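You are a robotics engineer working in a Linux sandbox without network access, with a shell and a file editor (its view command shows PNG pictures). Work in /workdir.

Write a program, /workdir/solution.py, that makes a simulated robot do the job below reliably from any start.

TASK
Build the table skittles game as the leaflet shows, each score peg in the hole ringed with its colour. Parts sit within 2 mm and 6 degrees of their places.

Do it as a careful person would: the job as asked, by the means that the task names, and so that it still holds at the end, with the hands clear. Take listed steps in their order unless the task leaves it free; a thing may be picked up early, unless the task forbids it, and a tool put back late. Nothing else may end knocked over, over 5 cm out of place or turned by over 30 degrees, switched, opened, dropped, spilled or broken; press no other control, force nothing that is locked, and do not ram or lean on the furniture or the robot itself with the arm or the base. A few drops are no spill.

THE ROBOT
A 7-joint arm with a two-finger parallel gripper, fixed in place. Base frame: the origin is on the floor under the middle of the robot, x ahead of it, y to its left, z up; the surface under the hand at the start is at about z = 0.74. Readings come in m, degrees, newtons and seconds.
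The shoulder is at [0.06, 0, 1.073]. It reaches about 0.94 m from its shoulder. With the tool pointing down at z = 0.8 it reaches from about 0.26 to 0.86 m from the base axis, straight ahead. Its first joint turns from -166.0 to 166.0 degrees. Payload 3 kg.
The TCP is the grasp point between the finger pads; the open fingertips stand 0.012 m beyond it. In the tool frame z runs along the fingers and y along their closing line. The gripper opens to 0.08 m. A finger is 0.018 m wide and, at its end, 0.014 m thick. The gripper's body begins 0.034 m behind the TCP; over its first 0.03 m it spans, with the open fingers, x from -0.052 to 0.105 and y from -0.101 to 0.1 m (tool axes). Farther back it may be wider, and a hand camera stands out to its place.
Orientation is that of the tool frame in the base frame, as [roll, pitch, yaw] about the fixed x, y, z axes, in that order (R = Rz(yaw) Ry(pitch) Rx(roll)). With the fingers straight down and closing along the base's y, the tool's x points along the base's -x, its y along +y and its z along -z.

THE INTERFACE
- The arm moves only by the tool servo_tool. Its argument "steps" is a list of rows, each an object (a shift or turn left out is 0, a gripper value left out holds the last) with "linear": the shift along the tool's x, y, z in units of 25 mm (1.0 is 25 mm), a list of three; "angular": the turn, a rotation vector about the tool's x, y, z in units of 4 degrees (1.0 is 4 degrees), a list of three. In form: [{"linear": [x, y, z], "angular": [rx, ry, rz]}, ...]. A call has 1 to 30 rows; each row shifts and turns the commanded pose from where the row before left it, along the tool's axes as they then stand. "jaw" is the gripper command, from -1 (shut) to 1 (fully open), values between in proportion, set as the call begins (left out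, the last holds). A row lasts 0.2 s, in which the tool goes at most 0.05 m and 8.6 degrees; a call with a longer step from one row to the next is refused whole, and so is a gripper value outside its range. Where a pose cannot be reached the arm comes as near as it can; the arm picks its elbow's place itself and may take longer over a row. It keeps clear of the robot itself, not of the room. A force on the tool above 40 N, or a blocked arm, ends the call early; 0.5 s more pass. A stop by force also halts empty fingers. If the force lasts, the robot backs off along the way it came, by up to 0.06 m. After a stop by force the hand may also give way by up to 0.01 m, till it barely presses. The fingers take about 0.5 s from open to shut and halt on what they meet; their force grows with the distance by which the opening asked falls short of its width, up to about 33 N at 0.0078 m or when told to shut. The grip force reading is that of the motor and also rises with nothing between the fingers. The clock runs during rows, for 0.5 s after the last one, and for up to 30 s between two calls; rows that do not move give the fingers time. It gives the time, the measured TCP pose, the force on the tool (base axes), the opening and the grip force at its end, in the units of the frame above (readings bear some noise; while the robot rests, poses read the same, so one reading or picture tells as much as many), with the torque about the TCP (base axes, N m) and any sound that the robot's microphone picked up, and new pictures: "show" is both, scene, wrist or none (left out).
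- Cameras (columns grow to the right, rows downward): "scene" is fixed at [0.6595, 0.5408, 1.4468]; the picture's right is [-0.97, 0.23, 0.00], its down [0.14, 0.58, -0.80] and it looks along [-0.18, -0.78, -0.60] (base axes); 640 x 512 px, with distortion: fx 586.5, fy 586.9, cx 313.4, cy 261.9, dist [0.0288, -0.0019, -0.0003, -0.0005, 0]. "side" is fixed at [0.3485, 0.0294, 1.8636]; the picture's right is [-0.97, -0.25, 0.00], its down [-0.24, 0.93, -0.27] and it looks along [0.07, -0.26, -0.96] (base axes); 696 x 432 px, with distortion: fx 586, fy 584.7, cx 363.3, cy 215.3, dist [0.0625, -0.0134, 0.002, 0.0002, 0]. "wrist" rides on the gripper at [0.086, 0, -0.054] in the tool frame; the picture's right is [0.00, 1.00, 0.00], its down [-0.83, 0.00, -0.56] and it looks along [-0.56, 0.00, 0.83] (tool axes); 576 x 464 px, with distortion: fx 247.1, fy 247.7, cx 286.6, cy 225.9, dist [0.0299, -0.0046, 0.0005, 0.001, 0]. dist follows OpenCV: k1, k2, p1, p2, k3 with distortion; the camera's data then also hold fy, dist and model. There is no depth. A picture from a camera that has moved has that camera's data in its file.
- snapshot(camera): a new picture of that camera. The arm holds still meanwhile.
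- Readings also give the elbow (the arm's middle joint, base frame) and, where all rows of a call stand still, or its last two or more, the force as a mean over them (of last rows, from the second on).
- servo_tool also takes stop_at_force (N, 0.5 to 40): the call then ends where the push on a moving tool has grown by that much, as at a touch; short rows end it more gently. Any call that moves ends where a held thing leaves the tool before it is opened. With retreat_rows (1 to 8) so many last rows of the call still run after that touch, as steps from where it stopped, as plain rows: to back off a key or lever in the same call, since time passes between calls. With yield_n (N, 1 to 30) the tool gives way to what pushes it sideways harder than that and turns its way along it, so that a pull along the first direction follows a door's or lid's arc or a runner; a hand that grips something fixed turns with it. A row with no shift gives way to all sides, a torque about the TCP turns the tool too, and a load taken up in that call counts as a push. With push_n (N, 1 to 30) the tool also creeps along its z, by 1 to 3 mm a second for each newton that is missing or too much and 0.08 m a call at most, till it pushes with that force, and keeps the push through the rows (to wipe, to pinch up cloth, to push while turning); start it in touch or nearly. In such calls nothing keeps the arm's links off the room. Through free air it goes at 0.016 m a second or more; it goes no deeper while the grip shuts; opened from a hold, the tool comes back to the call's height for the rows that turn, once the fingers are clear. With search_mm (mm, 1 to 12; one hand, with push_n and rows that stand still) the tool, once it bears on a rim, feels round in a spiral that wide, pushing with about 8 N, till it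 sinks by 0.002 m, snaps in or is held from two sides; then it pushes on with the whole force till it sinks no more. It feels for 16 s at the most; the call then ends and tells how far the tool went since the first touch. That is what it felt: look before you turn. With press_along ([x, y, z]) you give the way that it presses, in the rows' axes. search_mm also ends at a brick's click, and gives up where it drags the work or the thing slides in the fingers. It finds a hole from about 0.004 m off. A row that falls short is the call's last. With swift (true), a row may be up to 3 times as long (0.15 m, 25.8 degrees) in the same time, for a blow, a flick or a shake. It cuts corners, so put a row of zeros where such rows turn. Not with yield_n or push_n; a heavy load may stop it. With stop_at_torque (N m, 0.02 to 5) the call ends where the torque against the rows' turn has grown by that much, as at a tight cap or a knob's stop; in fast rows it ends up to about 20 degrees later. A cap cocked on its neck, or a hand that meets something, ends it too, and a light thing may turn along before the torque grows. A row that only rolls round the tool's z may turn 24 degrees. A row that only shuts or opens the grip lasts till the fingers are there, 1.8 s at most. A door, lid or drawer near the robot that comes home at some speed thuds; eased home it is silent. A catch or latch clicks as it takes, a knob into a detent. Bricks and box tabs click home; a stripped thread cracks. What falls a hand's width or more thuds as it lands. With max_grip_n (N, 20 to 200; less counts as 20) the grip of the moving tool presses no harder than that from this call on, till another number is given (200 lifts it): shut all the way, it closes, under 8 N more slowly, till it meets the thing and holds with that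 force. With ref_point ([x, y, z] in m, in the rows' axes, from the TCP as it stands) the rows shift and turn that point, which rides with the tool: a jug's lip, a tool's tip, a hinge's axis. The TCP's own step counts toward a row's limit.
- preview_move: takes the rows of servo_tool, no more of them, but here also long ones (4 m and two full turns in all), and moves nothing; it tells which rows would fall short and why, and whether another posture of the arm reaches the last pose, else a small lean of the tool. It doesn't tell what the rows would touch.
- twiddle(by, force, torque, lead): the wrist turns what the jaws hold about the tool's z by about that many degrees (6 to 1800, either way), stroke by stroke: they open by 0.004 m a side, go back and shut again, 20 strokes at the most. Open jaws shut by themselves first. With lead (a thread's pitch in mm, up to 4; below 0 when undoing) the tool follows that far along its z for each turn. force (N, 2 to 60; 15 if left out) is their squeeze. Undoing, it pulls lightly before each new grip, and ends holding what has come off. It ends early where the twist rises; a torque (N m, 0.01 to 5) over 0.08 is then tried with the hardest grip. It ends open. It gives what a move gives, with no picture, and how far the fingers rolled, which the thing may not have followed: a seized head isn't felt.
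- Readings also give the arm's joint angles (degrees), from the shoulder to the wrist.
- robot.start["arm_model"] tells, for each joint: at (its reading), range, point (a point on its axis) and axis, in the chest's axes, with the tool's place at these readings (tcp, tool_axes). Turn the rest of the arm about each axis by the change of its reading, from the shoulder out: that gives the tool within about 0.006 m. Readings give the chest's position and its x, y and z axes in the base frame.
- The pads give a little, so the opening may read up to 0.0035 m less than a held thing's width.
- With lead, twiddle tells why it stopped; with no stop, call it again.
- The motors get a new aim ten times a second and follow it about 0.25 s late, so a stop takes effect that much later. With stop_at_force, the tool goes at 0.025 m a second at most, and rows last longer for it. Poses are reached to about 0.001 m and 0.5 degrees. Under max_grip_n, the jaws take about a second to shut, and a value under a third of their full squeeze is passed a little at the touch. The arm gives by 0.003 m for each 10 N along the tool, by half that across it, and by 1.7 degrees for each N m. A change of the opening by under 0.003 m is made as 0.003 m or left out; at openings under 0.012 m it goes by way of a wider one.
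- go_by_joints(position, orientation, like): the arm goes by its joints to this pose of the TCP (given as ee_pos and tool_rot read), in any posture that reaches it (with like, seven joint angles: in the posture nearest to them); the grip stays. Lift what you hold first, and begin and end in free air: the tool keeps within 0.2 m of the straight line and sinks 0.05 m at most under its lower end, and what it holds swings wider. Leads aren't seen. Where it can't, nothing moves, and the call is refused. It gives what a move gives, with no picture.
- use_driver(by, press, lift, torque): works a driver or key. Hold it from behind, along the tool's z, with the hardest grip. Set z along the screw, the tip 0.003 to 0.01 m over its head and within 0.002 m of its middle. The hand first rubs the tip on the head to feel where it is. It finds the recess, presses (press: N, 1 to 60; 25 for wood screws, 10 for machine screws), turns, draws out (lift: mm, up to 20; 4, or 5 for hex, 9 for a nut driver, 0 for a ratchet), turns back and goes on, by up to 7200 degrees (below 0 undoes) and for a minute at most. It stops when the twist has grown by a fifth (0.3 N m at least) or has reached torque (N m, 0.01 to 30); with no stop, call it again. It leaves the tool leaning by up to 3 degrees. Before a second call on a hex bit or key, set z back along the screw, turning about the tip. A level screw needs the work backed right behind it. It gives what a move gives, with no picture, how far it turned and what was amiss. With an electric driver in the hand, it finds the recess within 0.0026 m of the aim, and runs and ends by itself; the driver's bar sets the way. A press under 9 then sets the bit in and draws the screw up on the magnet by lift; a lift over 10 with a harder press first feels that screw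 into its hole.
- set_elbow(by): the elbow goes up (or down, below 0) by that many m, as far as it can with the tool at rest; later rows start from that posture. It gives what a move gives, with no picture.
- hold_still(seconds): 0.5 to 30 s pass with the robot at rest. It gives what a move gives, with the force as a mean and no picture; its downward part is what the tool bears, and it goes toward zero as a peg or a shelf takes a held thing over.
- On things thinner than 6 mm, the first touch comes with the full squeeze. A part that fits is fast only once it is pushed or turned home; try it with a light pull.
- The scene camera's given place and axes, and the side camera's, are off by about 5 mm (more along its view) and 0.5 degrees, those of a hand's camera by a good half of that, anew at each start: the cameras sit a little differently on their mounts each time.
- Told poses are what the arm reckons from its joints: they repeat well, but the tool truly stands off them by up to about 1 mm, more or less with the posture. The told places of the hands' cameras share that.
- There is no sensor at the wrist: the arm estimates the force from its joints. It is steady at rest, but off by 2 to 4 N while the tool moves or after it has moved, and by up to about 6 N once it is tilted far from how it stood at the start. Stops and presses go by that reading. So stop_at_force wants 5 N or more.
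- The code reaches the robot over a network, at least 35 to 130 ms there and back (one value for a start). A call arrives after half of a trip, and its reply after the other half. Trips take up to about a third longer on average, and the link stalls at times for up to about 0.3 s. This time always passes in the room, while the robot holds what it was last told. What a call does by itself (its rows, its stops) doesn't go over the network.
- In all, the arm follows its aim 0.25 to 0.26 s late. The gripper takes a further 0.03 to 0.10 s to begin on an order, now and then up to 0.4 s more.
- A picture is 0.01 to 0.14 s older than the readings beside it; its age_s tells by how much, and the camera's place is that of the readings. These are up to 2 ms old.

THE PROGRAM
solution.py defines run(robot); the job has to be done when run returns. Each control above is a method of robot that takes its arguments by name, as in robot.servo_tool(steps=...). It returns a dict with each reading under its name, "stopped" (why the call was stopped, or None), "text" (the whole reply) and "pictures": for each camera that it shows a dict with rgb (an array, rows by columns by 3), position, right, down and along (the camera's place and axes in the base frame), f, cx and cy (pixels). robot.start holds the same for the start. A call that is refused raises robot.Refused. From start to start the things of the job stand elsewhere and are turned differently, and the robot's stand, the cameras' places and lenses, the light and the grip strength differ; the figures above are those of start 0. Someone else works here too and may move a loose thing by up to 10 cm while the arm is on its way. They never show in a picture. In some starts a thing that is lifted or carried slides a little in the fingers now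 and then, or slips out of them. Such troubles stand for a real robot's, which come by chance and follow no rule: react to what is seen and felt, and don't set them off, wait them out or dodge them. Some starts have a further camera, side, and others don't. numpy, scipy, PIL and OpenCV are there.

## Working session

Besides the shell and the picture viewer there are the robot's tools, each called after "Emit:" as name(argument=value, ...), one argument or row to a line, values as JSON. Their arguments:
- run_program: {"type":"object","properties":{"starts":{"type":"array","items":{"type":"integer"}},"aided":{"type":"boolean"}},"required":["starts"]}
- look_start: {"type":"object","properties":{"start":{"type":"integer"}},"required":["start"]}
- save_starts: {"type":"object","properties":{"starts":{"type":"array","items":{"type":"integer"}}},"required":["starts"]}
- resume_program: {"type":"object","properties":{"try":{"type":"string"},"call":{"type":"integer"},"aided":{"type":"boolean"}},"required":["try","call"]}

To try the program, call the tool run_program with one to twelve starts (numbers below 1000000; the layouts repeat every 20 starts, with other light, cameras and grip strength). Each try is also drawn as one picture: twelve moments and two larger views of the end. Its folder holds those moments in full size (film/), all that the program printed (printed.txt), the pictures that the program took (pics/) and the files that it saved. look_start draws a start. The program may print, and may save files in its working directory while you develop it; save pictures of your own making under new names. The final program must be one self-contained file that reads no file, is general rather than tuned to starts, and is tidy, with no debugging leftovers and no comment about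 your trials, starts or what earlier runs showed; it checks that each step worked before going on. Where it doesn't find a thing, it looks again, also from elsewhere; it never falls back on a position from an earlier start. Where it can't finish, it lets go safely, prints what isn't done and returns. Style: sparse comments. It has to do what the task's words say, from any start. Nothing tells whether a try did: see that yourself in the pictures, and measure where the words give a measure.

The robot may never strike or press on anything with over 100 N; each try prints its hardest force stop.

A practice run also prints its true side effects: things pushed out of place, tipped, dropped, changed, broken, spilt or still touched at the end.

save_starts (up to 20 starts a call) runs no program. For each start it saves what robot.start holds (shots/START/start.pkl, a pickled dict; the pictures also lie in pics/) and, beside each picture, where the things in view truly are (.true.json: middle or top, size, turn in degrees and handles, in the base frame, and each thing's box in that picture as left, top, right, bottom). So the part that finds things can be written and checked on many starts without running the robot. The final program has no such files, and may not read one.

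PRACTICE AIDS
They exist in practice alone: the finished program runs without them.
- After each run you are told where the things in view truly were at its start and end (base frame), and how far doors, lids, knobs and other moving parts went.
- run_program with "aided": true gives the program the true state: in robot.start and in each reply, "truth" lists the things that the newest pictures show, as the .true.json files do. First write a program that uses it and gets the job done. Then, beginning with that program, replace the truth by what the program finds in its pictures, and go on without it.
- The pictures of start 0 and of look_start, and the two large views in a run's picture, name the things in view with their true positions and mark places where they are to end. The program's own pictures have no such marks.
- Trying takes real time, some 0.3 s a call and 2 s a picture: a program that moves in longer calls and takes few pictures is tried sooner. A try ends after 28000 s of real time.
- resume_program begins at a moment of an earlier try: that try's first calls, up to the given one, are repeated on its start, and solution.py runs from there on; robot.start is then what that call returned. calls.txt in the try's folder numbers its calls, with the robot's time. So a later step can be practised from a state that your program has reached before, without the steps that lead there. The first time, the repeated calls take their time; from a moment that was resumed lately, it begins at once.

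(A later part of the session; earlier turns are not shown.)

```bash
cd /workdir && cat dev/src/f_plan.py
```

```text
# ---------------------------------------------------------------- planning

# A grip is the tool's pose in the part's frame. A stance is where the tool takes or leaves a part.
Grip = namedtuple("Grip", "pose width pitch cost")
Stance = namedtuple("Stance", "cost part_pose tool opening")
Move = namedtuple("Move", "cost part grip start targets seat")


def hand_gap(points, opening):
    """How far points, given in the tool frame, are from the hand."""
    boxes = hand_boxes(opening)
    x, y, z = abs(points[:, 0]), abs(points[:, 1]), points[:, 2]
    groups = ((x < 21) & (y < opening / 2 + 37) & (z > -44) & (z < 22), boxes[:6]), \
             ((x < 118) & (y < 112) & (z < -24), boxes[6:])
    return min(box_distance(points[near, None], b[:, 0], b[:, 1]).min(initial=10) for near, b in groups)


def hand_points(opening):
    return np.vstack([box_edges(low, high, 30) for low, high in hand_boxes(opening)])


def hand_corners(opening):
    return np.vstack([corners(*box) for box in hand_boxes(opening)])


def is_aloft(points):
    return (points[..., 2] - over(points, *MAT) * MAT_TOP).min(-1) > 0.6


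def with_shadow(points):
    """The points and what lies below them, which a hand coming straight down cannot reach."""
    points = np.vstack([points] + [points[k::2] - Z * d for k, d in enumerate((9, 20))])
    return points[points[:, 2] > 0]


def list_grips(name):
    """The ways to hold a kind of part. At pitch 0 the hand is straight above it as it stands."""
    shape = KINDS[name].shape
    pitches = (0, 12, 25, 35, 45, 55, 65, 78, 90, 112, 135)
    # Each way gives a point, the closing line, the width, the approach at pitch 0, the side to
    # which the hand tips, how far the pads may sit toward that side, and a cost.
    if name.endswith("rail"):
        along = [(0, 0), (25, 1.5), (shape.high[0] - 35, 2), (shape.high[0] - 16, 2.5)]
        ways = [((x, 0, z), Y, 8, -Z, X, [0], cost + abs(z - 21) / 7) for x, cost in along for z in (21, 15)]
        ways += [((x, y, 14), Z, 28, -Y, X, [0], cost + y / 2) for x, cost in along for y in (8.7, 10.5, 11.8, 13)]
    elif name == "post":
        ways = [((0, 0, z), np.cross(side, Z), 22, -Z, side, (0, 3, 5.5), abs(z - 36) / 8)
                for z in (36, 44, 26, 12) for side in (X, Y, -X, -Y)]
    else:
        head = 0.905 * shape.height - 1.9
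        places = {TOP: [(45, 10, 0), (50, 10, 1.5), (41, 10, 1.5), (20.6, 34, 5)],
                  PEG: [(46, 12, 0), (52.5, 12, 1), (32, 12, 3)]}
        places = places.get(shape, [(head, 15, 0), (0.33 * shape.height, 20, 4)])
        ways = [((0, 0, z), X, width, -Z, Y, (0, 3, 5.5, 8, 9.5), cost) for z, width, cost in places]
    grips = []
    for (point, closing, width, down, side, offsets, cost), pitch in itertools.product(ways, pitches):
        approach = down * np.cos(np.radians(pitch)) - side * np.sin(np.radians(pitch))
        for offset, sign in itertools.product(offsets if pitch > 30 else [0], (1, -1)):
            G = frame_of(point + side * offset, approach, closing * sign)
            known = any(np.allclose(G, grip.pose) for grip in grips if grip.pitch == 0)
            if not known and hand_gap(apply(inv(G), shape.skin), width + 6) > 2.4:
                grips.append(Grip(G, width, pitch, cost + offset / 3))
    return grips


GRIPS = {name: list_grips(name) for name in KINDS}


def next_rests(part):
    """Ways to set a part down, with their costs: nearer to standing, or else as it lies now."""
    if part.name.endswith("rail"):
        on_end, flat, on_edge = [spin(Y, 90)], [spin(X, 90)], [np.eye(4)]
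        return [[(10, on_edge)], [(10, on_end), (22, flat)], [(22, on_edge)]][abs(part.pose[2, :3]).argmax()]
    lying = [spin(X, part.rests[1]) @ spin(Z, t) for t in ((0,) if part.shape.round else (0, 90, 180, 270))]
    if part.shape in (PEG, TOP):
        return [(22, lying)]
    return [(10 if part.tilt > 30 else 22, [np.eye(4)]), (10 if part.tilt > 130 else 28, lying)]


class Bench:
    """What stands where."""

    def __init__(self):
        self.board, self.leaflet, self.seats, self.parts = np.eye(4), None, [], []

    def leaflet_box(self):
        if self.leaflet is None:
            return shift(-50, 150) @ LEAFLET_LEAN, np.array([-300, 0, 0]), np.array([300, 150, 305])
        return self.leaflet, np.subtract(LEAFLET[0], 8), np.add(LEAFLET[1], 8)

    def fixtures(self):
        return [(np.eye(4), *box) for box in (HOLDER, *RACK, *SIDE_BOARDS, CLOTH)] + [
            (self.board, BOARD.low, BOARD.high), self.leaflet_box()]

    def loose(self):
        return [part for part in self.parts if part.seat is None]

    def missing(self):
        """How many parts of each kind have no known place."""
        return Counter({name: kind.count for name, kind in KINDS.items()}) - Counter(p.name for p in self.parts)

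    def seat_pose(self, seat):
        return self.board @ self.seats[seat].pose

    def move_board(self, T):
        self.board = T
        for part in self.parts:
            if part.seat is not None:
                part.pose = self.seat_pose(part.seat)

    def on_board(self, part):
        return over(apply(inv(self.board), part.skin), BOARD.low, BOARD.high).any()

    def air_is_clear(self, poses, held=None, hold=None):
        """Whether the hand, with what it holds, passes over all parts and by the leaflet."""
        points = hand_points(80)
        if held:
            points = np.vstack([points, apply(hold, held.shape.skin[::5])])
        points = np.vstack([apply(T, points) for T in poses])
        top = max([75] + [p.skin[:, 2].max() for p in self.parts if p is not held])
        T, low, high = self.leaflet_box()
        return points[:, 2].min() > top + 14 and box_distance(apply(inv(T), points), low, high).min() > 8


class Planner:
    """Finds how to move one part with the others where they are. The hand comes and goes straight down and up."""

    def __init__(self, arm, bench, part):
        self.arm, self.bench, self.part = arm, bench, part
        self.boxes = [(inv(T), low, high) for T, low, high in bench.fixtures()]
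        others = [p for p in bench.parts if p is not part]
        self.things = np.vstack([with_shadow(p.skin) for p in others] + [
            apply(T, box_edges(low, high, 4)) for T, low, high in bench.fixtures()])
        self.points = np.vstack([self.things, box_edges(MAT[0], np.subtract(MAT[1], Z * 1.5), 4)])
        self.nearby = self.points[norm(self.points - part.middle, axis=1) < np.ptp(part.shape.skin, axis=0).max()]
        self.tree = cKDTree(self.things)
        self.loose = np.vstack([np.zeros((0, 3))] + [with_shadow(p.skin) for p in others if p.seat is None])

    def is_covered(self, T):
        """Whether another loose part lies in or over the part at this pose."""
        return (self.part.shape.depth(apply(inv(T), self.loose)) > 1.5).any()

    def reach_costs(self, tools, width):
        """How awkward each tool pose is for the arm; infinite if out of reach or in the table."""
        costs = np.full(len(tools), np.inf)
        lean = np.degrees(np.arccos(np.clip(-tools[:, 2, 2], -1, 1)))
        keep = np.flatnonzero((lean < 62) & (abs(tools[:, 2, 1]) < 0.37))
        points = hand_corners(width + 6) @ tools[keep, :3, :3].transpose(0, 2, 1) + tools[keep, None, :3, 3]
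        keep = keep[is_aloft(points)]
        if not len(keep):
            return costs
        raised, chain = tools[keep], self.arm.chain
        raised[:, 2, 3] = np.maximum(raised[:, 2, 3] + 50, 160)
        q, reached = self.arm.solve(np.vstack([tools[keep], raised]))
        strain = (ramp(np.maximum(chain.low - q, q - chain.high), -15, 0) ** 2).sum(1) * 1.5
        strain += 3 * ramp(abs(q[:, 4]), 60, 110) + 2 * ramp(-q[:, 5], -25, -5)
        strain = np.where(reached, strain, np.inf).reshape(2, -1).sum(0)
        _, _, axes, joints = chain.forward(q[:len(keep)])
        forearm = np.stack([joints[:, 5] + (joints[:, 3] - joints[:, 5]) * along + axes[:, 5] * aside
                            for along in (0, 0.25) for aside in (-70, 0, 70)], 1)
        forearm = apply(inv(self.arm.frame), forearm)
        room = np.minimum(self.tree.query(forearm, distance_upper_bound=100)[0], forearm[..., 2] - MAT_TOP)
        room = np.minimum(room, box_distance(apply(self.boxes[-1][0], forearm), *self.boxes[-1][1:])).min(1)
        costs[keep] = np.where(room > 62, strain + 4 * ramp(-room, -90, -62) + 1.5 * (lean[keep] / 30) ** 2, np.inf)
        return costs

    def stance(self, cost, part_pose, tool, width):
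        """The stance with the opening that leaves the fingers most room, or None if there is too little."""
        points = self.points[(abs(self.points[:, :2] - tool[:2, 3]) < 230).all(1)]
        points = apply(inv(tool), np.vstack([points, with_shadow(apply(part_pose, self.part.shape.skin))]))
        best = 1.5, None
        for margin in (7, 4.5, 3):
            opening = width + 2 * margin
            hand = apply(tool, hand_corners(opening))
            if margin > best[0] and opening <= 80 and is_aloft(hand):
                gaps = [box_distance(apply(T, hand), low, high).min() for T, low, high in self.boxes]
                gaps[-2] += 1
                best = max(best, (min(hand_gap(points, opening), margin, *gaps), opening), key=lambda b: b[0])
        gap, opening = best
        return opening and Stance(cost + 12 / (gap - 0.8) - 1.9, part_pose, tool, opening)

    def stances(self, options, bound):
        """Yields the stances for (cost, part pose, tool pose, width) options while they may be under bound()."""
        costs, _, tools, widths = zip(*options)
        costs = self.reach_costs(np.array(tools), min(widths)) + costs
        for k in np.argsort(costs):
            if costs[k] >= bound():
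                return
            stance = self.stance(costs[k], *options[k][1:])
            if stance and stance.cost < bound():
                yield k, stance

    def leave(self, hold, width, targets):
        """The best stance for leaving the part, held so, at one of the (cost, pose) targets."""
        options = [(cost, T @ S, T @ S @ inv(hold), width) for cost, T in targets for S in self.part.shape.symmetries]
        best = Stance(np.inf, None, None, None)
        for _, best in self.stances(options, lambda: best.cost):
            pass
        return best

    def skews(self, tool, width):
        """Tool poses near this one from which the closing fingers swing the part square, with costs and widths."""
        for yaw in (-45, -30, -15, 0, 15, 30, 45):
            turn = about(tool[:3, 3], spin(Z, yaw))
            if not (self.part.shape.depth(apply(inv(turn @ self.part.pose), self.nearby)) > 1).any():
                for roll in (-18, -9, 0, 9, 18):
                    skewed = turn @ about(tool[:3, 3], spin(unit(np.cross(tool[:3, 1], Z)), roll)) @ tool
                    off = np.radians(np.hypot(yaw, roll))
                    yield off * 15, skewed, width / np.cos(off) + 20 * np.tan(off)

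    def transfer(self, targets, pitch, askew=False):
        """The cheapest move of the part to one of the targets with a grip up to this pitch, or None."""
        part, best, ends = self.part, Move(np.inf, None, None, None, None, None), {}
        targets = [(cost, T) for cost, T in targets if not self.is_covered(T)]
        if not targets or self.is_covered(part.pose):
            return None
        ways, options = [], []
        for (n, grip), S in itertools.product(enumerate(GRIPS[part.name]), part.shape.symmetries):
            square = part.pose @ S @ grip.pose
            if grip.pitch > pitch or square[2, 2] > -0.45 or abs(square[2, 1]) > 0.22:
                continue
            for cost, tool, width in self.skews(square, grip.width) if askew else [(0, square, grip.width)]:
                tried = sum(norm(tool[:3, :3] - F[:3, :3]) < 0.6 for F in part.failed)
                ways.append(n)
                options.append((grip.cost + cost + 8 * tried, part.pose @ S, tool, width))
        if not options:
            return None
        least = min(cost for cost, _ in targets)
        for k, start in self.stances(options, lambda: best.cost - least - 1):
            n = ways[k]
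            grip = GRIPS[part.name][n]
            if n not in ends:
                ends[n] = self.leave(inv(grip.pose), grip.width, targets)
            if start.cost + ends[n].cost < best.cost:
                best = Move(start.cost + ends[n].cost, part, grip, start, targets, None)
                self.end = ends[n]  # DEV
        return best if best.part else None

    def drag(self):
        """A move that slides the part toward more room under the tips of the shut fingers, or None."""
        part, skin = self.part, self.part.skin
        boxes = [box for box in self.boxes + [(np.eye(4), *MAT)] if box[2][2] > skin[:, 2].min() + 2]
        others = [(inv(p.pose), p.shape) for p in self.bench.parts if p is not part]

        def room(way):
            return min([40] + [box_distance(apply(T, skin + way), low, high).min() for T, low, high in boxes] +
                       [-shape.depth(apply(T, skin + way)).max() for T, shape in others])

        def cost(way):
            far = norm((part.middle + way - self.arm.shoulder)[:2])
            return norm(way) / 8 + abs(far - 540) / 20 - room(way) + np.random.uniform(0, 8)

        top = skin[norm(skin - part.middle - Z * 40, axis=1).argmin()]
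        top = np.r_[top[:2], skin[norm((skin - top)[:, :2], axis=1) < 12, 2].max()]
        tips = corners((-9.2, -14.3, 11.5), (9.2, 14.3, 11.5))
        along = heading(max(part.pose[:2, :3].T * np.ptp(part.shape.skin, axis=0)[:, None], key=norm))
        tools = [hand_pose(top, along + yaw, bearing(self.arm.outward(top) - 90) * lean)
                 for lean in (0, 20, 35) for yaw in (0, 90, 180, 270)]
        tools = np.array(tools) @ shift(z=-11.5)
        tools[:, 2, 3] += [top[2] - apply(T, tips)[:, 2].min() for T in tools]
        for way in sorted((bearing(t) * s for t in range(0, 360, 20) for s in (25, 45, 70)), key=cost):
            steps = [way * share for share in (0, 0.25, 0.5, 0.75, 1)]
            if not over(skin + way, *WORKPLACE).all() or min(map(room, steps)) < min(room(0), 2) - 1.5:
                continue
            costs = self.reach_costs(tools, -6) + self.reach_costs(pose(way) @ tools, -6)
            for k in np.argsort(costs)[:np.isfinite(costs).sum()]:
                stances = [self.stance(0, pose(d) @ part.pose, pose(d + Z * 3) @ tools[k], -6) for d in steps]
                if all(stances):
                    return Move(0, part, None, stances[0], [(0, pose(way) @ part.pose)], None)
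        return None

    def regrip_cost(self, T):
        """How hard it is to take the part up again from the pose T and bring it nearer to standing."""
        tilt = Part(self.part.name, T).tilt
        low, high = (0, 0) if tilt < 10 else (0, 25) if tilt < 60 else (35, 45)
        options = [(grip.cost, T @ S, T @ S @ grip.pose, grip.width) for grip in GRIPS[self.part.name]
                   if low <= grip.pitch <= high for S in self.part.shape.symmetries[::1 + self.part.shape.round]]
        return next(self.stances(options, lambda: 25), (0, Stance(25, None, None, None)))[1].cost

    def bare_spot(self):
        """A nearby place on the mat with nothing around it."""
        x, y = np.meshgrid(np.arange(-350, 351, 20), np.arange(-135, 76, 15))
        places = np.c_[x.ravel(), y.ravel(), np.full(x.size, MAT_TOP)]
        places = places[~over(apply(inv(self.bench.board), places), BOARD.low, BOARD.high)]
        room = np.minimum(self.tree.query(places)[0], 60)
        return places[np.argmax(room - norm(places - self.arm.tool[:3, 3], axis=1) / 25)]

    def free_places(self, turns):
        """Roomy places within easy reach to set the part down turned so, as (cost, pose)."""
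        shape, low = self.part.shape, np.array([-600, -260])
        free = np.ones((600, 300), np.uint8)
        cells = ((self.things[self.things[:, 2] < 130, :2] - low) / 2).astype(int)
        free[tuple(np.clip(cells, 0, (599, 299)).T)] = 0
        room = ndimage.distance_transform_edt(free) * 2
        x, y = np.meshgrid(np.arange(-460, 461, 20), np.arange(-170, 131, 15))
        places = np.c_[x.ravel(), y.ravel(), np.zeros(x.size)]
        places = places[~over(apply(inv(self.bench.board), places), BOARD.low, BOARD.high)]
        effort = abs(norm((places - self.arm.shoulder)[:, :2], axis=1) - 540) / 60
        effort += norm(places - self.part.middle, axis=1) / 250 + 3 * ramp(-places[:, 1], 110, 170)
        targets = []
        for turn in turns:
            plain = shape.round and turn[2, 2] > 0.99
            for yaw in range(0, 1 if plain else 180 if self.part.name.endswith("rail") else 360, 30):
                T = resting(shape, 0, 0, 0, spin(Z, yaw) @ turn)
                skin = apply(T, shape.skin[::7])
                cells = ((places[:, None, :2] + skin[:, :2] - low) / 2).astype(int)
                gap = room[tuple(np.clip(cells, 0, (599, 299)).transpose(2, 0, 1))].min(1)
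                footing = places[:, None] + (skin + unit(skin * [1, 1, 0]) * 8)
                on_mat = over(footing, *MAT)
                costs = effort + 150 / np.maximum(gap - 8, 1) + 1.5 * ~on_mat[:, 0]
                costs[(gap < 14) | (on_mat.any(1) != on_mat.all(1)) | (footing[..., 1].min(1) < -205)] = np.inf
                for _ in range(12 if plain else 5 // len(turns) + 1):
                    k = costs.argmin()
                    if costs[k] < 30:
                        target = pose(places[k] + Z * MAT_TOP * on_mat[k, 0]) @ T
                        targets.append((costs[k] + self.regrip_cost(target), target))
                    costs[norm(places - places[k], axis=1) < 70] = np.inf
        return targets


def best_move(arm, bench, parts, seat):
    """The cheapest move of one of these parts, to the seat if it fits there or else to a free place."""
    ways = []
    for part in parts:
        planner = Planner(arm, bench, part)
        ways += [(extra + 30 * askew, planner, turns, None, 180, askew)
                 for extra, turns in next_rests(part) for askew in (False, True)]
        if part.name == seat.name:
            steep = 8 if part.shape in (PEG, TOP) else 25
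            ways += [(extra, planner, None, seat, pitch, False) for extra, pitch in ((0, 0), (4, 25), (steep, 90))]
        if part.shape is PEG and part.tilt > 30:
            # A peg cannot stand on the mat, but it can in the top's hole while it is taken anew.
            ways.append((10, planner, None, Seat(part.name, shift(*TOP_HOLE, 17), 10), 90, False))
    best, least = None, np.inf
    for extra, planner, turns, goal, pitch, askew in sorted(ways, key=lambda way: way[0]):
        if extra >= least:
            break
        targets = [(0, bench.board @ goal.pose)] if goal else planner.free_places(turns)
        move = planner.transfer(targets, pitch, askew)
        if move and extra + move.cost < least:
            best, least = move._replace(seat=goal), extra + move.cost
            best_move.end = planner.end  # DEV
    return best
```

```bash
cd /workdir && cat dev/src/b_shapes.py; cat dev/show.py; cat dev/lib.py
```

```text
# ---------------------------------------------------------------- shapes

class Shape:
    """A rigid shape. Its contour is a set of points, each with the direction across the edge."""

    def unhidden(self, points, eye):
        steps = np.r_[1.5, 2.5, np.arange(4, 60, 2.5)]
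        rays = points[:, None] + unit(eye - points)[:, None] * steps[:, None]
        return self.depth(rays).max(1) < 0.15

    def outline(self, eye):
        """The edges seen from eye: points, directions across them, and which are silhouette."""
        points, across, rim = self.edges(eye)
        keep = self.unhidden(points, eye)
        return points[keep], across[keep], rim[keep]


def facing_edges(points, first, second, eye):
    """For edges between two faces: which are seen, the direction across, which are silhouette."""
    sight = unit(eye - points)
    a, b = (first * sight).sum(1), (second * sight).sum(1)
    across = unit(np.cross(np.cross(first, second), sight))
    across *= np.where((across * (first + second)).sum(1) < 0, -1, 1)[:, None]
    return (a > 0) | (b > 0), across, (a > 0) != (b > 0)


class Turned(Shape):
    """A shape turned on a lathe about z; the profile lists (radius, height) from the foot up."""
    round = True
    symmetries = [spin(Z, t) for t in range(0, 360, 15)]

    def __init__(self, profile, bands=()):
        self.profile = p = np.array(profile, float)
        self.height, self.radius = p[-1, 1], p[:, 0].max()
        self.middle = np.array([0, 0, self.height / 2])
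        side = unit(np.c_[np.diff(p[:, 1]), -np.diff(p[:, 0])])
        flank = []
        for a, b, n in zip(p, p[1:], side):
            count = max(1, round(norm(b - a) / 2))
            flank += [np.r_[a + (b - a) * (i + 0.5) / count, n] for i in range(count)]
        self.flank = np.array(flank)
        normals = np.vstack([[0, -1], side, [0, 1]])
        rings = []
        for (r, z), a, b in zip(p, normals, normals[1:]):
            if a[0] * b[1] - a[1] * b[0] > 0.02 and r > 1:
                for t in np.linspace(0, 360, int(r * 3) + 4, endpoint=False):
                    e = bearing(t)
                    rings.append([e * r + Z * z, e * a[0] + Z * a[1], e * b[0] + Z * b[1],
                                  X * (z in bands)])
        self.rings = np.array(rings).transpose(1, 0, 2)
        spokes = np.array([bearing(t) for t in range(0, 360, 30)])
        rows = np.vstack([self.flank[::2, :2], p])
        self.skin = np.vstack([spokes * r + Z * z for r, z in rows])
        self.hulls = [np.vstack([spokes * r + Z * z for r, z in p[i:i + 2]])
                      for i in range(len(p) - 1)]

    def depth(self, points):
        z = points[..., 2]
        r = np.interp(z, self.profile[:, 1], self.profile[:, 0])
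        inside = r - np.hypot(points[..., 0], points[..., 1])
        return np.minimum(inside, np.minimum(z, self.height - z))

    def edges(self, eye):
        r, z, out, up = self.flank.T
        cos = (r * out + up * (z - eye[2])) / np.maximum(out * np.hypot(*eye[:2]), 1e-9)
        seen = np.tile(abs(cos) < 1, 2)
        t = np.arccos(np.clip(cos, -1, 1))
        t = np.arctan2(eye[1], eye[0]) + np.r_[t, -t]
        r, z, out, up = np.tile(self.flank.T, 2)
        points = np.c_[r * np.cos(t), r * np.sin(t), z][seen]
        normals = np.c_[out * np.cos(t), out * np.sin(t), up][seen]
        ring, first, second, painted = self.rings
        shown, across, rim = facing_edges(ring, first, second, eye)
        keep = rim | (shown & (painted[:, 0] > 0))
        return (np.vstack([points, ring[keep]]), np.vstack([normals, across[keep]]),
                np.r_[np.ones(len(points), bool), rim[keep]])


class Block(Shape):
    """A box standing on z = 0, with bevelled edges and with boxes cut out of it."""
    round = False

    def __init__(self, size, step, bevel=0.0, cuts=()):
        self.size = np.array(size, float)
        self.low, self.high = self.size * [-0.5, -0.5, 0], self.size * [0.5, 0.5, 1]
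        self.height, self.middle = size[2], np.array([0, 0, size[2] / 2])
        self.cuts, self.bevel = cuts, 0
        self.symmetries = [np.eye(4)] + [about(self.middle, spin(a, 180)) for a in (X, Y, Z) if not cuts]
        self.skin = box_skin(self.low, self.high, 4.5)
        self.hulls = [corners(self.low, self.high)]
        found = []
        planes = [sorted({v[k] for box in [(self.low, self.high), *cuts] for v in box})
                  for k in range(3)]
        for k, (i, j) in enumerate([(1, 2), (0, 2), (0, 1)]):
            count = max(4, round(self.size[k] / step))
            for a, b in itertools.product(planes[i], planes[j]):
                line = np.zeros((count, 3))
                line[:, i], line[:, j] = a, b
                line[:, k] = np.linspace(self.low[k] + 1.5, self.high[k] - 1.5, count)
                outward = [(np.eye(3)[i] * s, np.eye(3)[j] * t) for s in (1, -1) for t in (1, -1)]
                solid = np.array([self.depth(line - 0.1 * (u + v)) > 0 for u, v in outward])
                for n in np.flatnonzero(solid.sum(0) == 1):
                    found.append([line[n], *outward[solid[:, n].argmax()]])
        points, first, second = np.array(found).transpose(1, 0, 2)
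        if bevel:
            slant = unit(first + second)
            points = np.vstack([points - bevel * second, points - bevel * first])
            first, second = np.vstack([first, second]), np.vstack([slant, slant])
        self.creases, self.bevel = (points, first, second), bevel

    def depth(self, points):
        def into(low, high, bevel=0):
            d = np.minimum(points - low, high - points)
            x, y, z = d[..., 0], d[..., 1], d[..., 2]
            inside = np.minimum(np.minimum(x, y), z)
            if bevel:
                corner = np.minimum(np.minimum(x + y, y + z), x + z)
                inside = np.minimum(inside, (corner - bevel) / 2 ** 0.5)
            return inside
        inside = into(self.low, self.high, self.bevel)
        for low, high in self.cuts:
            inside = np.minimum(inside, -into(np.array(low), np.array(high)))
        return inside

    def edges(self, eye):
        shown, across, rim = facing_edges(*self.creases, eye)
        keep = rim if self.bevel else shown
        return self.creases[0][keep], across[keep], rim[keep]


MAT_TOP, BOARD_TOP = 9.0, 27.0
TABLE = (-560, -225, -30), (600, 260, 0)  # DEV
WORKPLACE = (-530, -205), (530, 200)
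MAT = (-400, -185, 0), (400, 125, MAT_TOP)
SIDE_BOARDS = [((455, 135, 0), (650, 500, 18)), ((-650, 135, 0), (-455, 500, 18))]
HOLDER = (175, 45, 0), (345, 75, 23)
RACK = [((x - 7, -163, 0), (x + 7, -11, 20)) for x in (-320, -220)]
CLOTH = (525, -130, 0), (620, 135, 25)
LEAFLET = (-210, 0, 0), (210, 25, 305)
LEAFLET_LEAN = spin(X, -29)
SOCKETS = [(105 * a, 80 * b) for a, b in ((-1, 1), (1, 1), (-1, -1), (1, -1))]
RINGED = [(-78, 56), (-78, -56)]
TOP_HOLE = (-66, 0)
SPOTS = [(25 + 27 * (i + j), 27 * (i - j)) for i in (-1, 0, 1) for j in (-1, 0, 1)]


class Board(Shape):
    """The marks on the board's face; across each, the picture grows brighter."""
    middle = np.array([0, 0, BOARD_TOP])
    low, high = np.array([-124, -99, MAT_TOP]), np.array([124, 99, BOARD_TOP])
    hulls = [corners(low, high)]
    skin = box_skin(low, high, 6)

    def __init__(self):
        discs = [(TOP_HOLE, 4.25, 14)] + [(spot, 8.65, 15) for spot in SPOTS]
        for x, y in RINGED:
            discs += [((x, y), 8.5, 24)] + [((x + 13 * i, y), 3.2, 10) for i in (1, 2, 3)]
        marks = [(np.r_[c, BOARD_TOP] + bearing(t) * r, bearing(t))
                 for c, r, n in discs for t in np.linspace(0, 360, n, endpoint=False)]
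        marks += [(np.r_[c, BOARD_TOP] + bearing(t) * 11.2 + bearing(t + 90) * s, bearing(t))
                  for c in SOCKETS for t in (0, 90, 180, 270) for s in np.linspace(-9, 9, 7)]
        self.points, self.across = np.array(marks).transpose(1, 0, 2)

    def outline(self, eye):
        tangent = np.cross(Z, self.across)
        across = unit(np.cross(tangent, eye - self.points))
        return self.points, across, np.zeros(len(across), bool)


def skittle(height):
    return Turned([(7.5, 0), (8, 0.6), (8, 4), (10, 0.33 * height), (5.2, 0.67 * height),
                   (7.5, 0.81 * height), (7.5, height - 3.8), (4, height)])


PEG = Turned([(2.2, 0), (3, 1), (3, 9.99), (5, 10), (6, 11), (6, 49), (4, 51)])
TOP = Turned([(0.6, 0), (4, 3.7), (4, 11.5), (17, 18.7), (17, 22.5), (5, 27.5), (5, 50.9), (3.6, 52.3)],
             bands=(22.5,))
POST = Block((22, 22, 48), 2.5, cuts=[((5, -4.2, 10), (12, 4.2, 49)), ((-4.2, 5, 10), (4.2, 12, 49))])
BOARD = Board()

# Each kind of part: how many, its shape, its material, and the tilts at which it can rest.
Kind = namedtuple("Kind", "count shape tint rests")
KINDS = {
    "long rail": Kind(2, Block((199, 8, 28), 3.5, bevel=0.8), "rail", (0, 90)),
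    "short rail": Kind(2, Block((149, 8, 28), 3.5, bevel=0.8), "rail", (0, 90)),
    "post": Kind(4, POST, "post", (0, 90)),
    "king": Kind(1, skittle(73.5), "king", (0, 93.2)),
    "skittle": Kind(8, skittle(62), "ivory", (0, 93.8)),
    "blue peg": Kind(1, PEG, "blue", (0, 90)),
    "red peg": Kind(1, PEG, "red", (0, 90)),
    "top": Kind(1, TOP, "beech", (0, 49, 113)),
}

Seat = namedtuple("Seat", "name pose depth")


def list_seats(pegs):
    """Where each part belongs on the board and how deep it goes in, in the order of the leaflet."""
    return [
        *(Seat("post", shift(*s, 17) @ spin(Z, t), 10) for s, t in zip(SOCKETS, (-90, 180, 0, 90))),
        *(Seat("long rail", shift(0, y, BOARD_TOP), 38) for y in (80, -80)),
        *(Seat("short rail", shift(x, 0, BOARD_TOP) @ spin(Z, 90), 38) for x in (-105, 105)),
        Seat("king", shift(*SPOTS[4], 24), 3),
        *(Seat("skittle", shift(*s, 24), 3) for s in sorted(SPOTS[:4] + SPOTS[5:])),
        *(Seat(name, shift(*hole, 17), 10) for name, hole in zip(pegs, RINGED)),
        Seat("top", shift(*TOP_HOLE, 16), 11)]


def over(points, low, high):
    return ((points[..., :2] > low[:2]) & (points[..., :2] < high[:2])).all(-1)


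def ground(points, board):
    """The height of what things rest on at these places."""
    on_board = over(apply(inv(board), points), BOARD.low, BOARD.high)
    return np.where(on_board, BOARD_TOP, over(points, *MAT) * MAT_TOP)


def resting(shape, x, y, level, turn):
    """The pose of a shape turned so, with its middle over x, y and its lowest point at level."""
    T = turn @ pose(-shape.middle)
    return shift(x, y, level - apply(T, shape.skin)[:, 2].min()) @ T


def hand_boxes(width):
    """The hand as boxes in the tool frame: six for the fingers, then body, camera and wrist."""
    w = width / 2
    finger = [((-9.2, w, -7.5), (9.2, w + 14.3, 11.5)), ((-10, w + 3, -15), (10, w + 21, -5)),
              ((-10.7, w + 9, -34), (10.7, w + 26.5, -13))]
    mirrored = [((a[0], -b[1], a[2]), (b[0], -a[1], b[2])) for a, b in finger]
    return np.array(finger + mirrored + [
        ((-19, -102, -110), (19, 102, -34)), ((-53, -16, -81), (-19, 16, -44)),
        ((80, -14, -82), (98, 14, -49)), ((19, -14, -98), (108, 14, -62)),
        ((-45, -45, -260), (45, 45, -105))], float)

import sys,re,glob
# compact view of a run's prints: ordinary tokens are dropped
F=float
for r in sys.argv[1:]:
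    for d in sorted(glob.glob(f'/workdir/runs/{r}*')):
        print('==',d.split('/')[-1]);prev=[]
        for l in open(d+'/printed.txt'):
            l=l.rstrip().replace('-'*1100,'')
            if not l: continue
            l=re.sub(r'np\.float\d+\(([^)]*)\)',lambda m:m.group(1)[:4],l).replace('array','')
            l=re.sub(r' b\(([-\d.]+) ([-\d.]+) ([-\d.]+)\|([\d.]+) (\d+)\)',lambda m:m.group(0) if max(abs(F(m.group(1))),abs(F(m.group(2))))>1.2 or F(m.group(4))<.6 and int(m.group(5))>19 else '',l)
            l=re.sub(r' h\(([-\d.]+) ([-\d.]+) ([-\d.]+) q([\d.]+)/([\d.]+)\)',lambda m:m.group(0) if max(abs(F(m.group(k))) for k in (1,2,3))>1.1 or F(m.group(4))<.2 else '',l)
            l=re.sub(r' [a-z][a-z]\(([\d.]+) q([\d.]+) m([\d.]+)\)',lambda m:m.group(0) if F(m.group(1))>2.6 or F(m.group(3))<.45 else '',l)
            l=re.sub(r' aim\(([\d.]+) q([\d.]+)\)',lambda m:m.group(0) if F(m.group(1))>1.8 or F(m.group(2))<.3 else '',l)
            l=re.sub(r' t\[([-\d. ]+)\]',lambda m:m.group(0) if max(abs(F(x)) for x in m.group(1).split())>1.5 else '',l)
            l=re.sub(r' RESYNC\[([-\d. ]+)\]',lambda m:m.group(0) if max(abs(F(x)) for x in m.group(1).split())>6 else '',l)
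            l=re.sub(r'( \d\.\d)+ +end\[([-\d. ]+)\]',lambda m:'' if abs(F(m.group(2).split()[2]))<1.3 else m.group(1)+' end[%s]'%m.group(2),l)
            l=re.sub(r' w[\d.]+','',l);l=re.sub(r' F-?\d+','',l);l=re.sub(r' +',' ',l);l=l.replace(' sure 0.00','').replace('. ',' ').replace('.]',']').replace('[ ','[')
            l=l.replace(' [stopped in row 3: it sank and bears again, or is held from t]','').replace('; the commanded pose is now the measured one','')
            if re.fullmatch(r'\d+ \d+s [a-z ]+\[[-\d ]+\] p0 L\d ?',l): continue
            m=re.fullmatch(r' inspect [a-z ]+\[[-\d ]+\] t[\d.]+ q([\d.]+) moved ([\d.]+)( sure ([\d.]+))?',l)
            if m and F(m.group(1))>.4 and F(m.group(2))<1.5 and (not m.group(4) or F(m.group(4))>.3): continue
            if l.startswith((' spot',' found [] {}',' cal')) or l.strip()=='audit': continue
            if l in prev[-2:]: continue
            prev.append(l);print(l[:300])
import glob,pickle,json,sys,time
for f in sorted(glob.glob('/workdir/dev/src/[a-y]_*.py')): exec(compile(open(f).read(),f,'exec'))
np.set_printoptions(suppress=True,precision=2,linewidth=180)
def load_survey(n):
    d=pickle.load(open(f'/workdir/surv/{n}.pkl','rb'))
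    d['views']=[View(*v) for v in d['views']]
    L=read_lighting(d['views'],np.eye(4))
    for v in d['views']: v.lighting=L
    return d
def save(name,img):
    img=np.asarray(img)
    if img.dtype!=np.uint8: img=(np.clip(img,0,1)*255).astype(np.uint8)
    cv2.imwrite(f'/workdir/v/{name}.png',img[...,::-1] if img.ndim==3 else img)
def sheet(imgs,cols):
    imgs=list(imgs)
    while len(imgs)%cols: imgs.append(np.zeros_like(imgs[0]))
    return np.vstack([np.hstack(imgs[i:i+cols]) for i in range(0,len(imgs),cols)])
KIND={'corner post':'post','long rail':'long rail','short rail':'short rail','small skittle':'skittle','king skittle':'king'}
def truth(n,frame):
    out=[]
    for f in sorted(glob.glob(f'/workdir/shots/{n%20}/pics/*.true.json')):
        for t in json.load(open(f))['things']:
            if t['name'] not in KIND: continue
            c=apply(inv(frame),np.array(t['centre'])*1000)
            if any(norm(c-o['c'])<2 for o in out): continue
            out.append(dict(kind=KIND[t['name']],c=c,yaw=t['yaw']-heading(frame[:3,0]),tilt=t['tilt']))
    return out
def crop(v,items,centre,half=60,zoom=5,mark=True):
    c=v.pixels(np.array(centre,float));M=np.array([[zoom,0,(half-c[0])*zoom],[0,zoom,(half-c[1])*zoom]],float)
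    im=cv2.warpAffine((v.rgb*255).astype(np.uint8),M,(2*half*zoom,)*2,flags=cv2.INTER_CUBIC)
    if mark:
      for S,T in items:
        p,a,r=S.outline(apply(inv(T),v.eye))
        for u,k in zip(v.pixels(apply(T,p))@M[:,:2].T+M[:,2],r):
            if abs(u).max()<5000: cv2.circle(im,(int(u[0]*8),int(u[1]*8)),10,(0,255,0) if k else (0,255,255),-1,cv2.LINE_AA,3)
    return im
def recal(d):
    vs=d['views']
    x,met,count=fit(BOARD,vs,lambda x,v:inv(v.camera@motion(x[6:]))@motion(x[:6]),[1,1,.5,.05,.05,1,1,1,1,.3,.3,.5],(3,2,1.5,1.5))
    B,M=motion(x[:6]),motion(x[6:]);d['frame']=d['frame']@B;d['mount']=d['mount']@M
    d['views']=[v.corrected(B,M) for v in vs]
    return d
class RunLog:
    def __init__(s,run):
        s.dir=glob.glob(f'/workdir/runs/{run}*' if '_' not in run else f'/workdir/runs/{run}')[0];d=pickle.load(open(s.dir+'/log.pkl','rb'));s.log,s.states,s.start=d['log'],d['states'],d['start']
        s.files=sorted(glob.glob(s.dir+'/pics/*_wrist.png'),key=lambda f:int(f.split('/')[-1].split('_')[0]))
        s.bycall={e['call']:e for e in s.log}
    def view(s,e):
        e=s.bycall[e] if isinstance(e,int) else e
        import os
        ix=s.dir+'/index.pkl';rd=lambda f:np.ascontiguousarray(cv2.imread(f)[...,::-1])
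        if not hasattr(s,'index'):
            if not os.path.exists(ix): pickle.dump({zlib.crc32(rd(f).tobytes()):f for f in s.files},open(ix,'wb'))
            s.index=pickle.load(open(ix,'rb'))
        rgb=rd(s.index[e['key']])
        tool=inv(e['frame'])@e['reached'];return View(dict(e['meta'],rgb=rgb),tool@e['mount'],tool,e['width'],e['lighting'])
    def bench(s,e):
        e=s.bycall[e] if isinstance(e,int) else e
        b=Bench();b.board,b.leaflet=e['board'],e['leaflet'];b.seats=[Seat(*x) for x in s.states[0]['seats']]
        for n,T,k in e['parts']: p=Part(n,T);p.seat=k;b.parts.append(p)
        return b
    def arm(s):
        a=Arm.__new__(Arm);a.chain=Chain(s.start);a.frame=s.states[-1]['frame'];a.mount=s.states[-1]['mount'];return a
```

```bash
cd /workdir && cat dev/src/d_parts.py
```

```text
# ---------------------------------------------------------------- finding the parts

class Part:
    def __init__(self, name, T):
        self.name, self.pose = name, T
        _, self.shape, self.tint, self.rests = KINDS[name]
        self.met = self.quality = 0.0  # the share of its edges that a fit found; that times its colour's cover
        self.seat = None  # the number of its seat, once it is there
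        self.inspected = False  # whether it has been seen from close by where it now is
        self.doubts = 0  # how often a picture from above has not shown it there
        self.failed = []  # tool poses from which it could not be taken

    @property
    def middle(self):
        return apply(self.pose, self.shape.middle)

    @property
    def skin(self):
        return apply(self.pose, self.shape.skin)

    @property
    def tilt(self):
        """How far it is tipped from standing as it does in the game."""
        return min(angle((self.pose @ S)[:3, 2], Z) for S in self.shape.symmetries[:4])

    @property
    def is_tricky(self):
        """Whether pictures from afar tell too little to take it by."""
        return self.name == "post" or self.tilt > 0.5 or self.quality < 0.45

    def gap(self, other):
        return cKDTree(self.skin).query(other.skin)[0].min()

    def apart(self, T):
        """How far its surface would move on going to the pose T."""
        points = self.shape.middle * [[0], [2]] if self.shape.round else self.shape.hulls[0]
        return min(norm(apply(T @ S, points) - apply(self.pose, points), axis=1).max()
                   for S in self.shape.symmetries[:4])

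    def overlaps(self, other):
        core = (self.shape.skin - self.shape.middle) * 0.8 + self.shape.middle
        inside = other.shape.depth(apply(inv(other.pose) @ self.pose, core)) > 0
        return inside.mean() > 0.1 or norm(self.middle - other.middle) < 8

    def masks(self, views, others):
        return [v.clear_of(self.middle, [(p.shape, p.pose) for p in others if p is not self])
                for v in views]

    def cover(self, view, mask):
        """How much of the part's place shows its colour, and how much of that place is in view."""
        core = self.shape.skin[::3]
        core = core - unit((core - self.shape.middle) * [1, 1, 0.5]) * 2
        uv = view.pixels(apply(self.pose, core))
        seen = view.at(mask, uv) > 0
        return view.at(view.likeness(self.tint), uv)[seen].sum() / 255 / max(seen.sum(), 1), seen.mean()

    def covers(self, views, others):
        """The cover in each view that has most of the part's place in sight."""
        return [cover for cover, seen in map(self.cover, views, self.masks(views, others)) if seen > 0.6]

    def is_there(self, views, others):
        """Whether the views show the part at its pose."""
        found = Part(self.name, self.pose)
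        found.refit(views, (2, 2, 1, 2, 2, 2), (4, 3, 2, 1.5), [p for p in others if p is not self])
        NOTE.append("%s(%.1f q%.2f m%.2f)" % (self.name[:2], self.apart(found.pose), found.quality, found.met))  # DEV
        return found.met > 0.2 and self.apart(found.pose) < 4

    def best_views(self, views, count):
        """Near views that show the part from differing sides."""
        views = [v for v in views if (v.at(v.free, v.pixels(self.skin[::7])) > 0).mean() > 0.6]
        worth = np.array([1 / norm(v.eye - self.middle) for v in views])
        rays = np.array([unit(v.eye - self.middle) for v in views])
        chosen = []
        for _ in range(min(count, len(views))):
            k = worth.argmax()
            chosen.append(views[k])
            worth *= 0.5 + 0.5 * ramp(norm(rays - rays[k], axis=1), 0, 0.6)
            worth[k] = 0
        return chosen

    def refit(self, views, sigma, reaches, others=(), axes=None):
        """Fits the pose to the views; sigma is the prior spread along and about the axes."""
        T, masks = self.pose, self.masks(views, others)
        axes = pose(self.middle) if axes is None else axes
        free, back = np.flatnonzero(sigma), inv(axes) @ T

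        def moved(x):
            return axes @ motion(np.bincount(free, x, 6)) @ back

        x, met, count = fit(self.shape, views, lambda x, v: v.inverse @ moved(x),
                            np.array(sigma)[free], reaches, masks, self.tint)
        self.pose = moved(x)
        cover = np.array([self.cover(v, m)[0] for v, m in zip(views, masks)])
        self.quality = (met * cover) @ count / max(count.sum(), 40)
        self.met = met @ count / max(count.sum(), 1)
        return self.quality

    def converge(self, views, others, board):
        """Fits a roughly known pose, starting afresh from poses nearby while the fit is poor."""
        views, first = self.best_views(views, 5), self.pose
        middle = self.middle
        starts = [(0, 0, 0), (0, 0, 30), (0, 0, -30)] + [(*bearing(t)[:2] * 7, 0) for t in range(0, 360, 60)]
        best = -1, first
        for k, (dx, dy, yaw) in enumerate(starts):
            turn = spin(Z, yaw * 20 / np.ptp(self.shape.skin[:, 0]) if self.tint == "rail" else yaw)
            lift = ground(middle + [dx, dy, 0], board) - ground(middle, board)
            self.pose = shift(dx, dy, lift) @ about(middle, turn) @ first
            self.refit(views, (5, 5, 2.5, 4, 4, 5), (5, 3, 2), others)
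            best = max(best, (self.quality, self.pose), key=lambda b: b[0])
            if best[0] > 0.55 or (k == 2 and best[0] < 0.12):
                break
        self.quality, self.pose = best

    def refine(self, views, others):
        if self.name == "post":
            self.find_grooves(views, others)
        self.refit(views, (3, 3, 2, 4, 4, 4), (3, 2, 1.5), others)
        self.settle()

    def settle(self, slack=2.0):
        """Puts the part exactly into the resting pose that it is near, if there is one."""
        if self.shape.round:
            facing = spin(Z, heading(self.pose[:3, 2]) + 90)
            self.pose = pose(self.pose[:3, 3]) @ facing @ spin(X, self.tilt)
            turn = facing @ spin(X, min(self.rests, key=lambda t: abs(t - self.tilt)))
        else:
            up = max(np.vstack([self.pose[:3, :3].T, -self.pose[:3, :3].T]), key=lambda a: a[2])
            turn = swing(up, Z) @ pose((0, 0, 0), self.pose[:3, :3])
        T = resting(self.shape, *self.middle[:2], 0, turn)
        lift = self.middle[2] - apply(T, self.shape.middle)[2]
        if self.apart(shift(z=lift) @ T) < slack:
            level = min((0, MAT_TOP, BOARD_TOP), key=lambda z: abs(z - lift))
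            self.pose = shift(z=level if abs(level - lift) < slack else lift) @ T

    def find_grooves(self, views, others=()):
        """Turns a post's pose to put its grooves where they show."""
        contrast, weight = np.zeros((2, len(GROOVE_PROBES)))
        for view, mask in zip(views, self.masks(views, others)):
            light = np.log(view.rgb[..., :2].mean(-1) + 0.03)
            for k, (points, normal) in enumerate(GROOVE_PROBES):
                points = apply(self.pose, points)
                facing = unit(view.eye - points[0, 0]) @ self.pose[:3, :3] @ normal
                uv = view.pixels(points)
                if facing > 0.25 and view.at(mask, uv).all():
                    *mouth, left, right = view.at(light, uv).mean(1)
                    w = (facing * 250 / norm(view.eye - self.middle)) ** 2
                    contrast[k] += w * min(max(min(left, right) - min(mouth), max(mouth) - max(left, right)), 0.5)
                    weight[k] += w
        sign = (contrast - 0.2 * weight) / np.maximum(weight, 0.6)
        scores = [sign @ [POST.depth(apply(inv(T), points[0, 0] - normal)) < 0
                          for points, normal in GROOVE_PROBES] for T in POST_TURNS]
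        self.pose = self.pose @ POST_TURNS[np.argmax(scores)]
        self.sure, self.scores = np.diff(np.sort(scores))[-1], scores  # DEV


POST_TURNS = [about(POST.middle, spin(X, flip) @ spin(Z, yaw))
              for flip in (0, 180) for yaw in (0, 90, 180, 270)]


def groove_probes():
    """Places on a post where a groove may open, as lines across its mouth and beside it, with their normal."""
    patches = [([(11, 0, z) for z in (3, 5, 7)], X), ([(11, 0, z) for z in (41, 43, 45)], X),
               ([(11, 0, z) for z in (18, 24, 30)], X),
               ([(x, 0, 48) for x in (7.5, 8, 8.5)], Z), ([(x, 0, 0) for x in (7.5, 8, 8.5)], -Z)]
    return [(apply(T, np.array(line) + Y * np.array([0, -1.5, 1.5, -3, 3, -7.6, 7.6])[:, None, None]), T[:3, :3] @ normal)
            for T in POST_TURNS[:4] for line, normal in patches]


GROOVE_PROBES = groove_probes()


def spot_leaflet(views):
    """The pose of the leaflet's sheet from its lower edge, or None if it is not near the mat."""
    total, weight = 0, 0
    x, y = np.meshgrid(np.arange(-450, 450, 3.0), np.arange(128, 420, 3.0))
    for view in views:
        uv = view.pixels(np.stack([x, y, np.full_like(x, 3)], -1))
        total = total + view.at(view.likeness("paper") * view.free, uv) / 255
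        weight = weight + view.at(view.free, uv)
    paper = np.float32(total / np.maximum(weight, 1))
    grid = np.stack([*np.meshgrid(*[np.arange(-240, 241, 3.0)] * 2), np.zeros((161, 161))], -1)
    best = 0.15, None
    for yaw in range(-30, 31):
        u, v, _ = np.moveaxis(apply(spin(Z, -yaw), grid), -1, 0)
        inside = (abs(u) < LEAFLET[1][0]) & (v > 0) & (v < 15)
        beside = (abs(u) < LEAFLET[1][0] + 25) & (abs(v) < 15) & ~inside
        score = cv2.filter2D(paper, -1, np.float32(inside / inside.sum() - beside / beside.sum()),
                             borderType=cv2.BORDER_CONSTANT)
        k = np.unravel_index(score.argmax(), score.shape)
        if score[k] > best[0]:
            best = score[k], shift(x[k], y[k]) @ spin(Z, yaw) @ LEAFLET_LEAN
    spot_leaflet.score = best[0]  # DEV
    return best[1]


def evidence(views, points):
    """For each material, how well all views agree on it at each height over a grid of points."""
    total = np.zeros((len(LAYERS), *points.shape[:2], 8), np.float32)
    for view in views:
        planes = [view.likeness(tint) * view.free for tint in TINTS] + [view.free * 255]
        planes = np.dstack(planes[:4]), np.dstack(planes[4:])
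        for k, z in enumerate(LAYERS):
            layer = np.float32(points + Z * z)
            uv = view.pixels(layer)
            nearness = 1 / (((layer - np.float32(view.eye)) ** 2).sum(-1, keepdims=True) / 9e4 + 0.5)
            for half, image in enumerate(planes):
                total[k, ..., 4 * half:4 * half + 4] += sample(image, uv, cv2.BORDER_CONSTANT) * nearness
    share = ramp(total[..., :7] / (total[..., 7:] + 10), 0.3, 0.85) * ramp(total[..., 7:], 100, 300)
    return {tint: np.ascontiguousarray(share[..., k]) for k, tint in enumerate(TINTS)}


GRID, LAYER = 3.0, 4.5
LAYERS = np.arange(LAYER / 2, 104, LAYER)


def likely_poses(shape, tilt, points, level, volume):
    """Where a shape resting at this tilt best fills the evidence, with none of it beside."""
    length = np.ptp(shape.skin, axis=0).max()
    half = int(length / 2 / GRID + 4)
    ticks = np.arange(-half, half + 1) * GRID
    grid = np.stack(np.meshgrid(LAYERS[:16], ticks, ticks, indexing="ij")[::-1], -1)
    areas = []
    for base in np.unique(level):
        layers = volume[int(base / LAYER):]
        filled = np.nonzero((level == base) & (layers.max(0) > 0.3))
        if len(filled[0]):
            areas.append((base, layers, tuple(slice(max(v.min() - half, 0), v.max() + half + 1) for v in filled)))
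    best, yaws = np.zeros((2, *level.shape), np.float32)
    span = (360 if tilt else 1) if shape.round else 90 if shape is POST and not tilt else 180
    for yaw in np.arange(0, span, 4 if length > 100 else 15):
        depth = shape.depth(apply(inv(resting(shape, 0, 0, 0, spin(Z, yaw) @ spin(X, tilt))), grid))
        inside = depth > 0.5
        beside = (depth < -3.5) & (depth > -9) & inside.any((1, 2))[:, None, None]
        kernel = np.float32(inside / inside.sum() - beside / beside.sum())
        for base, layers, box in areas:
            score = sum(cv2.filter2D(layer[box], -1, k, borderType=cv2.BORDER_CONSTANT)
                        for layer, k in zip(layers, kernel) if k.any()) * (level[box] == base)
            yaws[box][score > best[box]] = yaw
            best[box] = np.maximum(best[box], score)
    peaks = sorted(zip(*np.nonzero((best == ndimage.maximum_filter(best, 7)) & (best > 0.15))),
                   key=lambda p: -best[p])
    return [resting(shape, *points[p][:2], level[p], spin(Z, yaws[p]) @ spin(X, tilt)) for p in peaks]


def detect(views, wanted, low, high, bench, known):
    """Finds up to the wanted number of each kind between low and high, apart from those known."""
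    x, y = np.meshgrid(np.arange(low[0], high[0], GRID), np.arange(low[1], high[1], GRID))
    points = np.stack([x, y, np.zeros_like(x)], -1)
    volumes, level = evidence(views, points), ground(points, bench.board)
    room = np.all([box_distance(points, *box) > 3 for box in SIDE_BOARDS], axis=0)
    if bench.leaflet is not None:
        room &= box_distance(apply(inv(bench.leaflet), points), (-215, -5, -20), (215, 400, 400)) > 0
    found = list(known)
    for name, count in wanted.items():
        _, shape, tint, rests = KINDS[name]
        choice = []
        for tilt in rests:
            parts = [Part(name, T) for T in likely_poses(shape, tilt, points, level, volumes[tint] * room)]
            choice += [p for p in parts if not any(map(p.overlaps, found))][:count + 3]
        for part in choice:
            part.converge(views, found, bench.board)
        for part in sorted(choice, key=lambda p: -p.quality):
            if count and part.quality > 0.15 and not any(map(part.overlaps, found)):
                found.append(part)
                count -= 1
        detect.log = getattr(detect, "log", [])[-200:] + choice  # DEV
    for part in found[len(known):]:
        part.refine(part.best_views(views, 7), found)
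    return found[len(known):]
```

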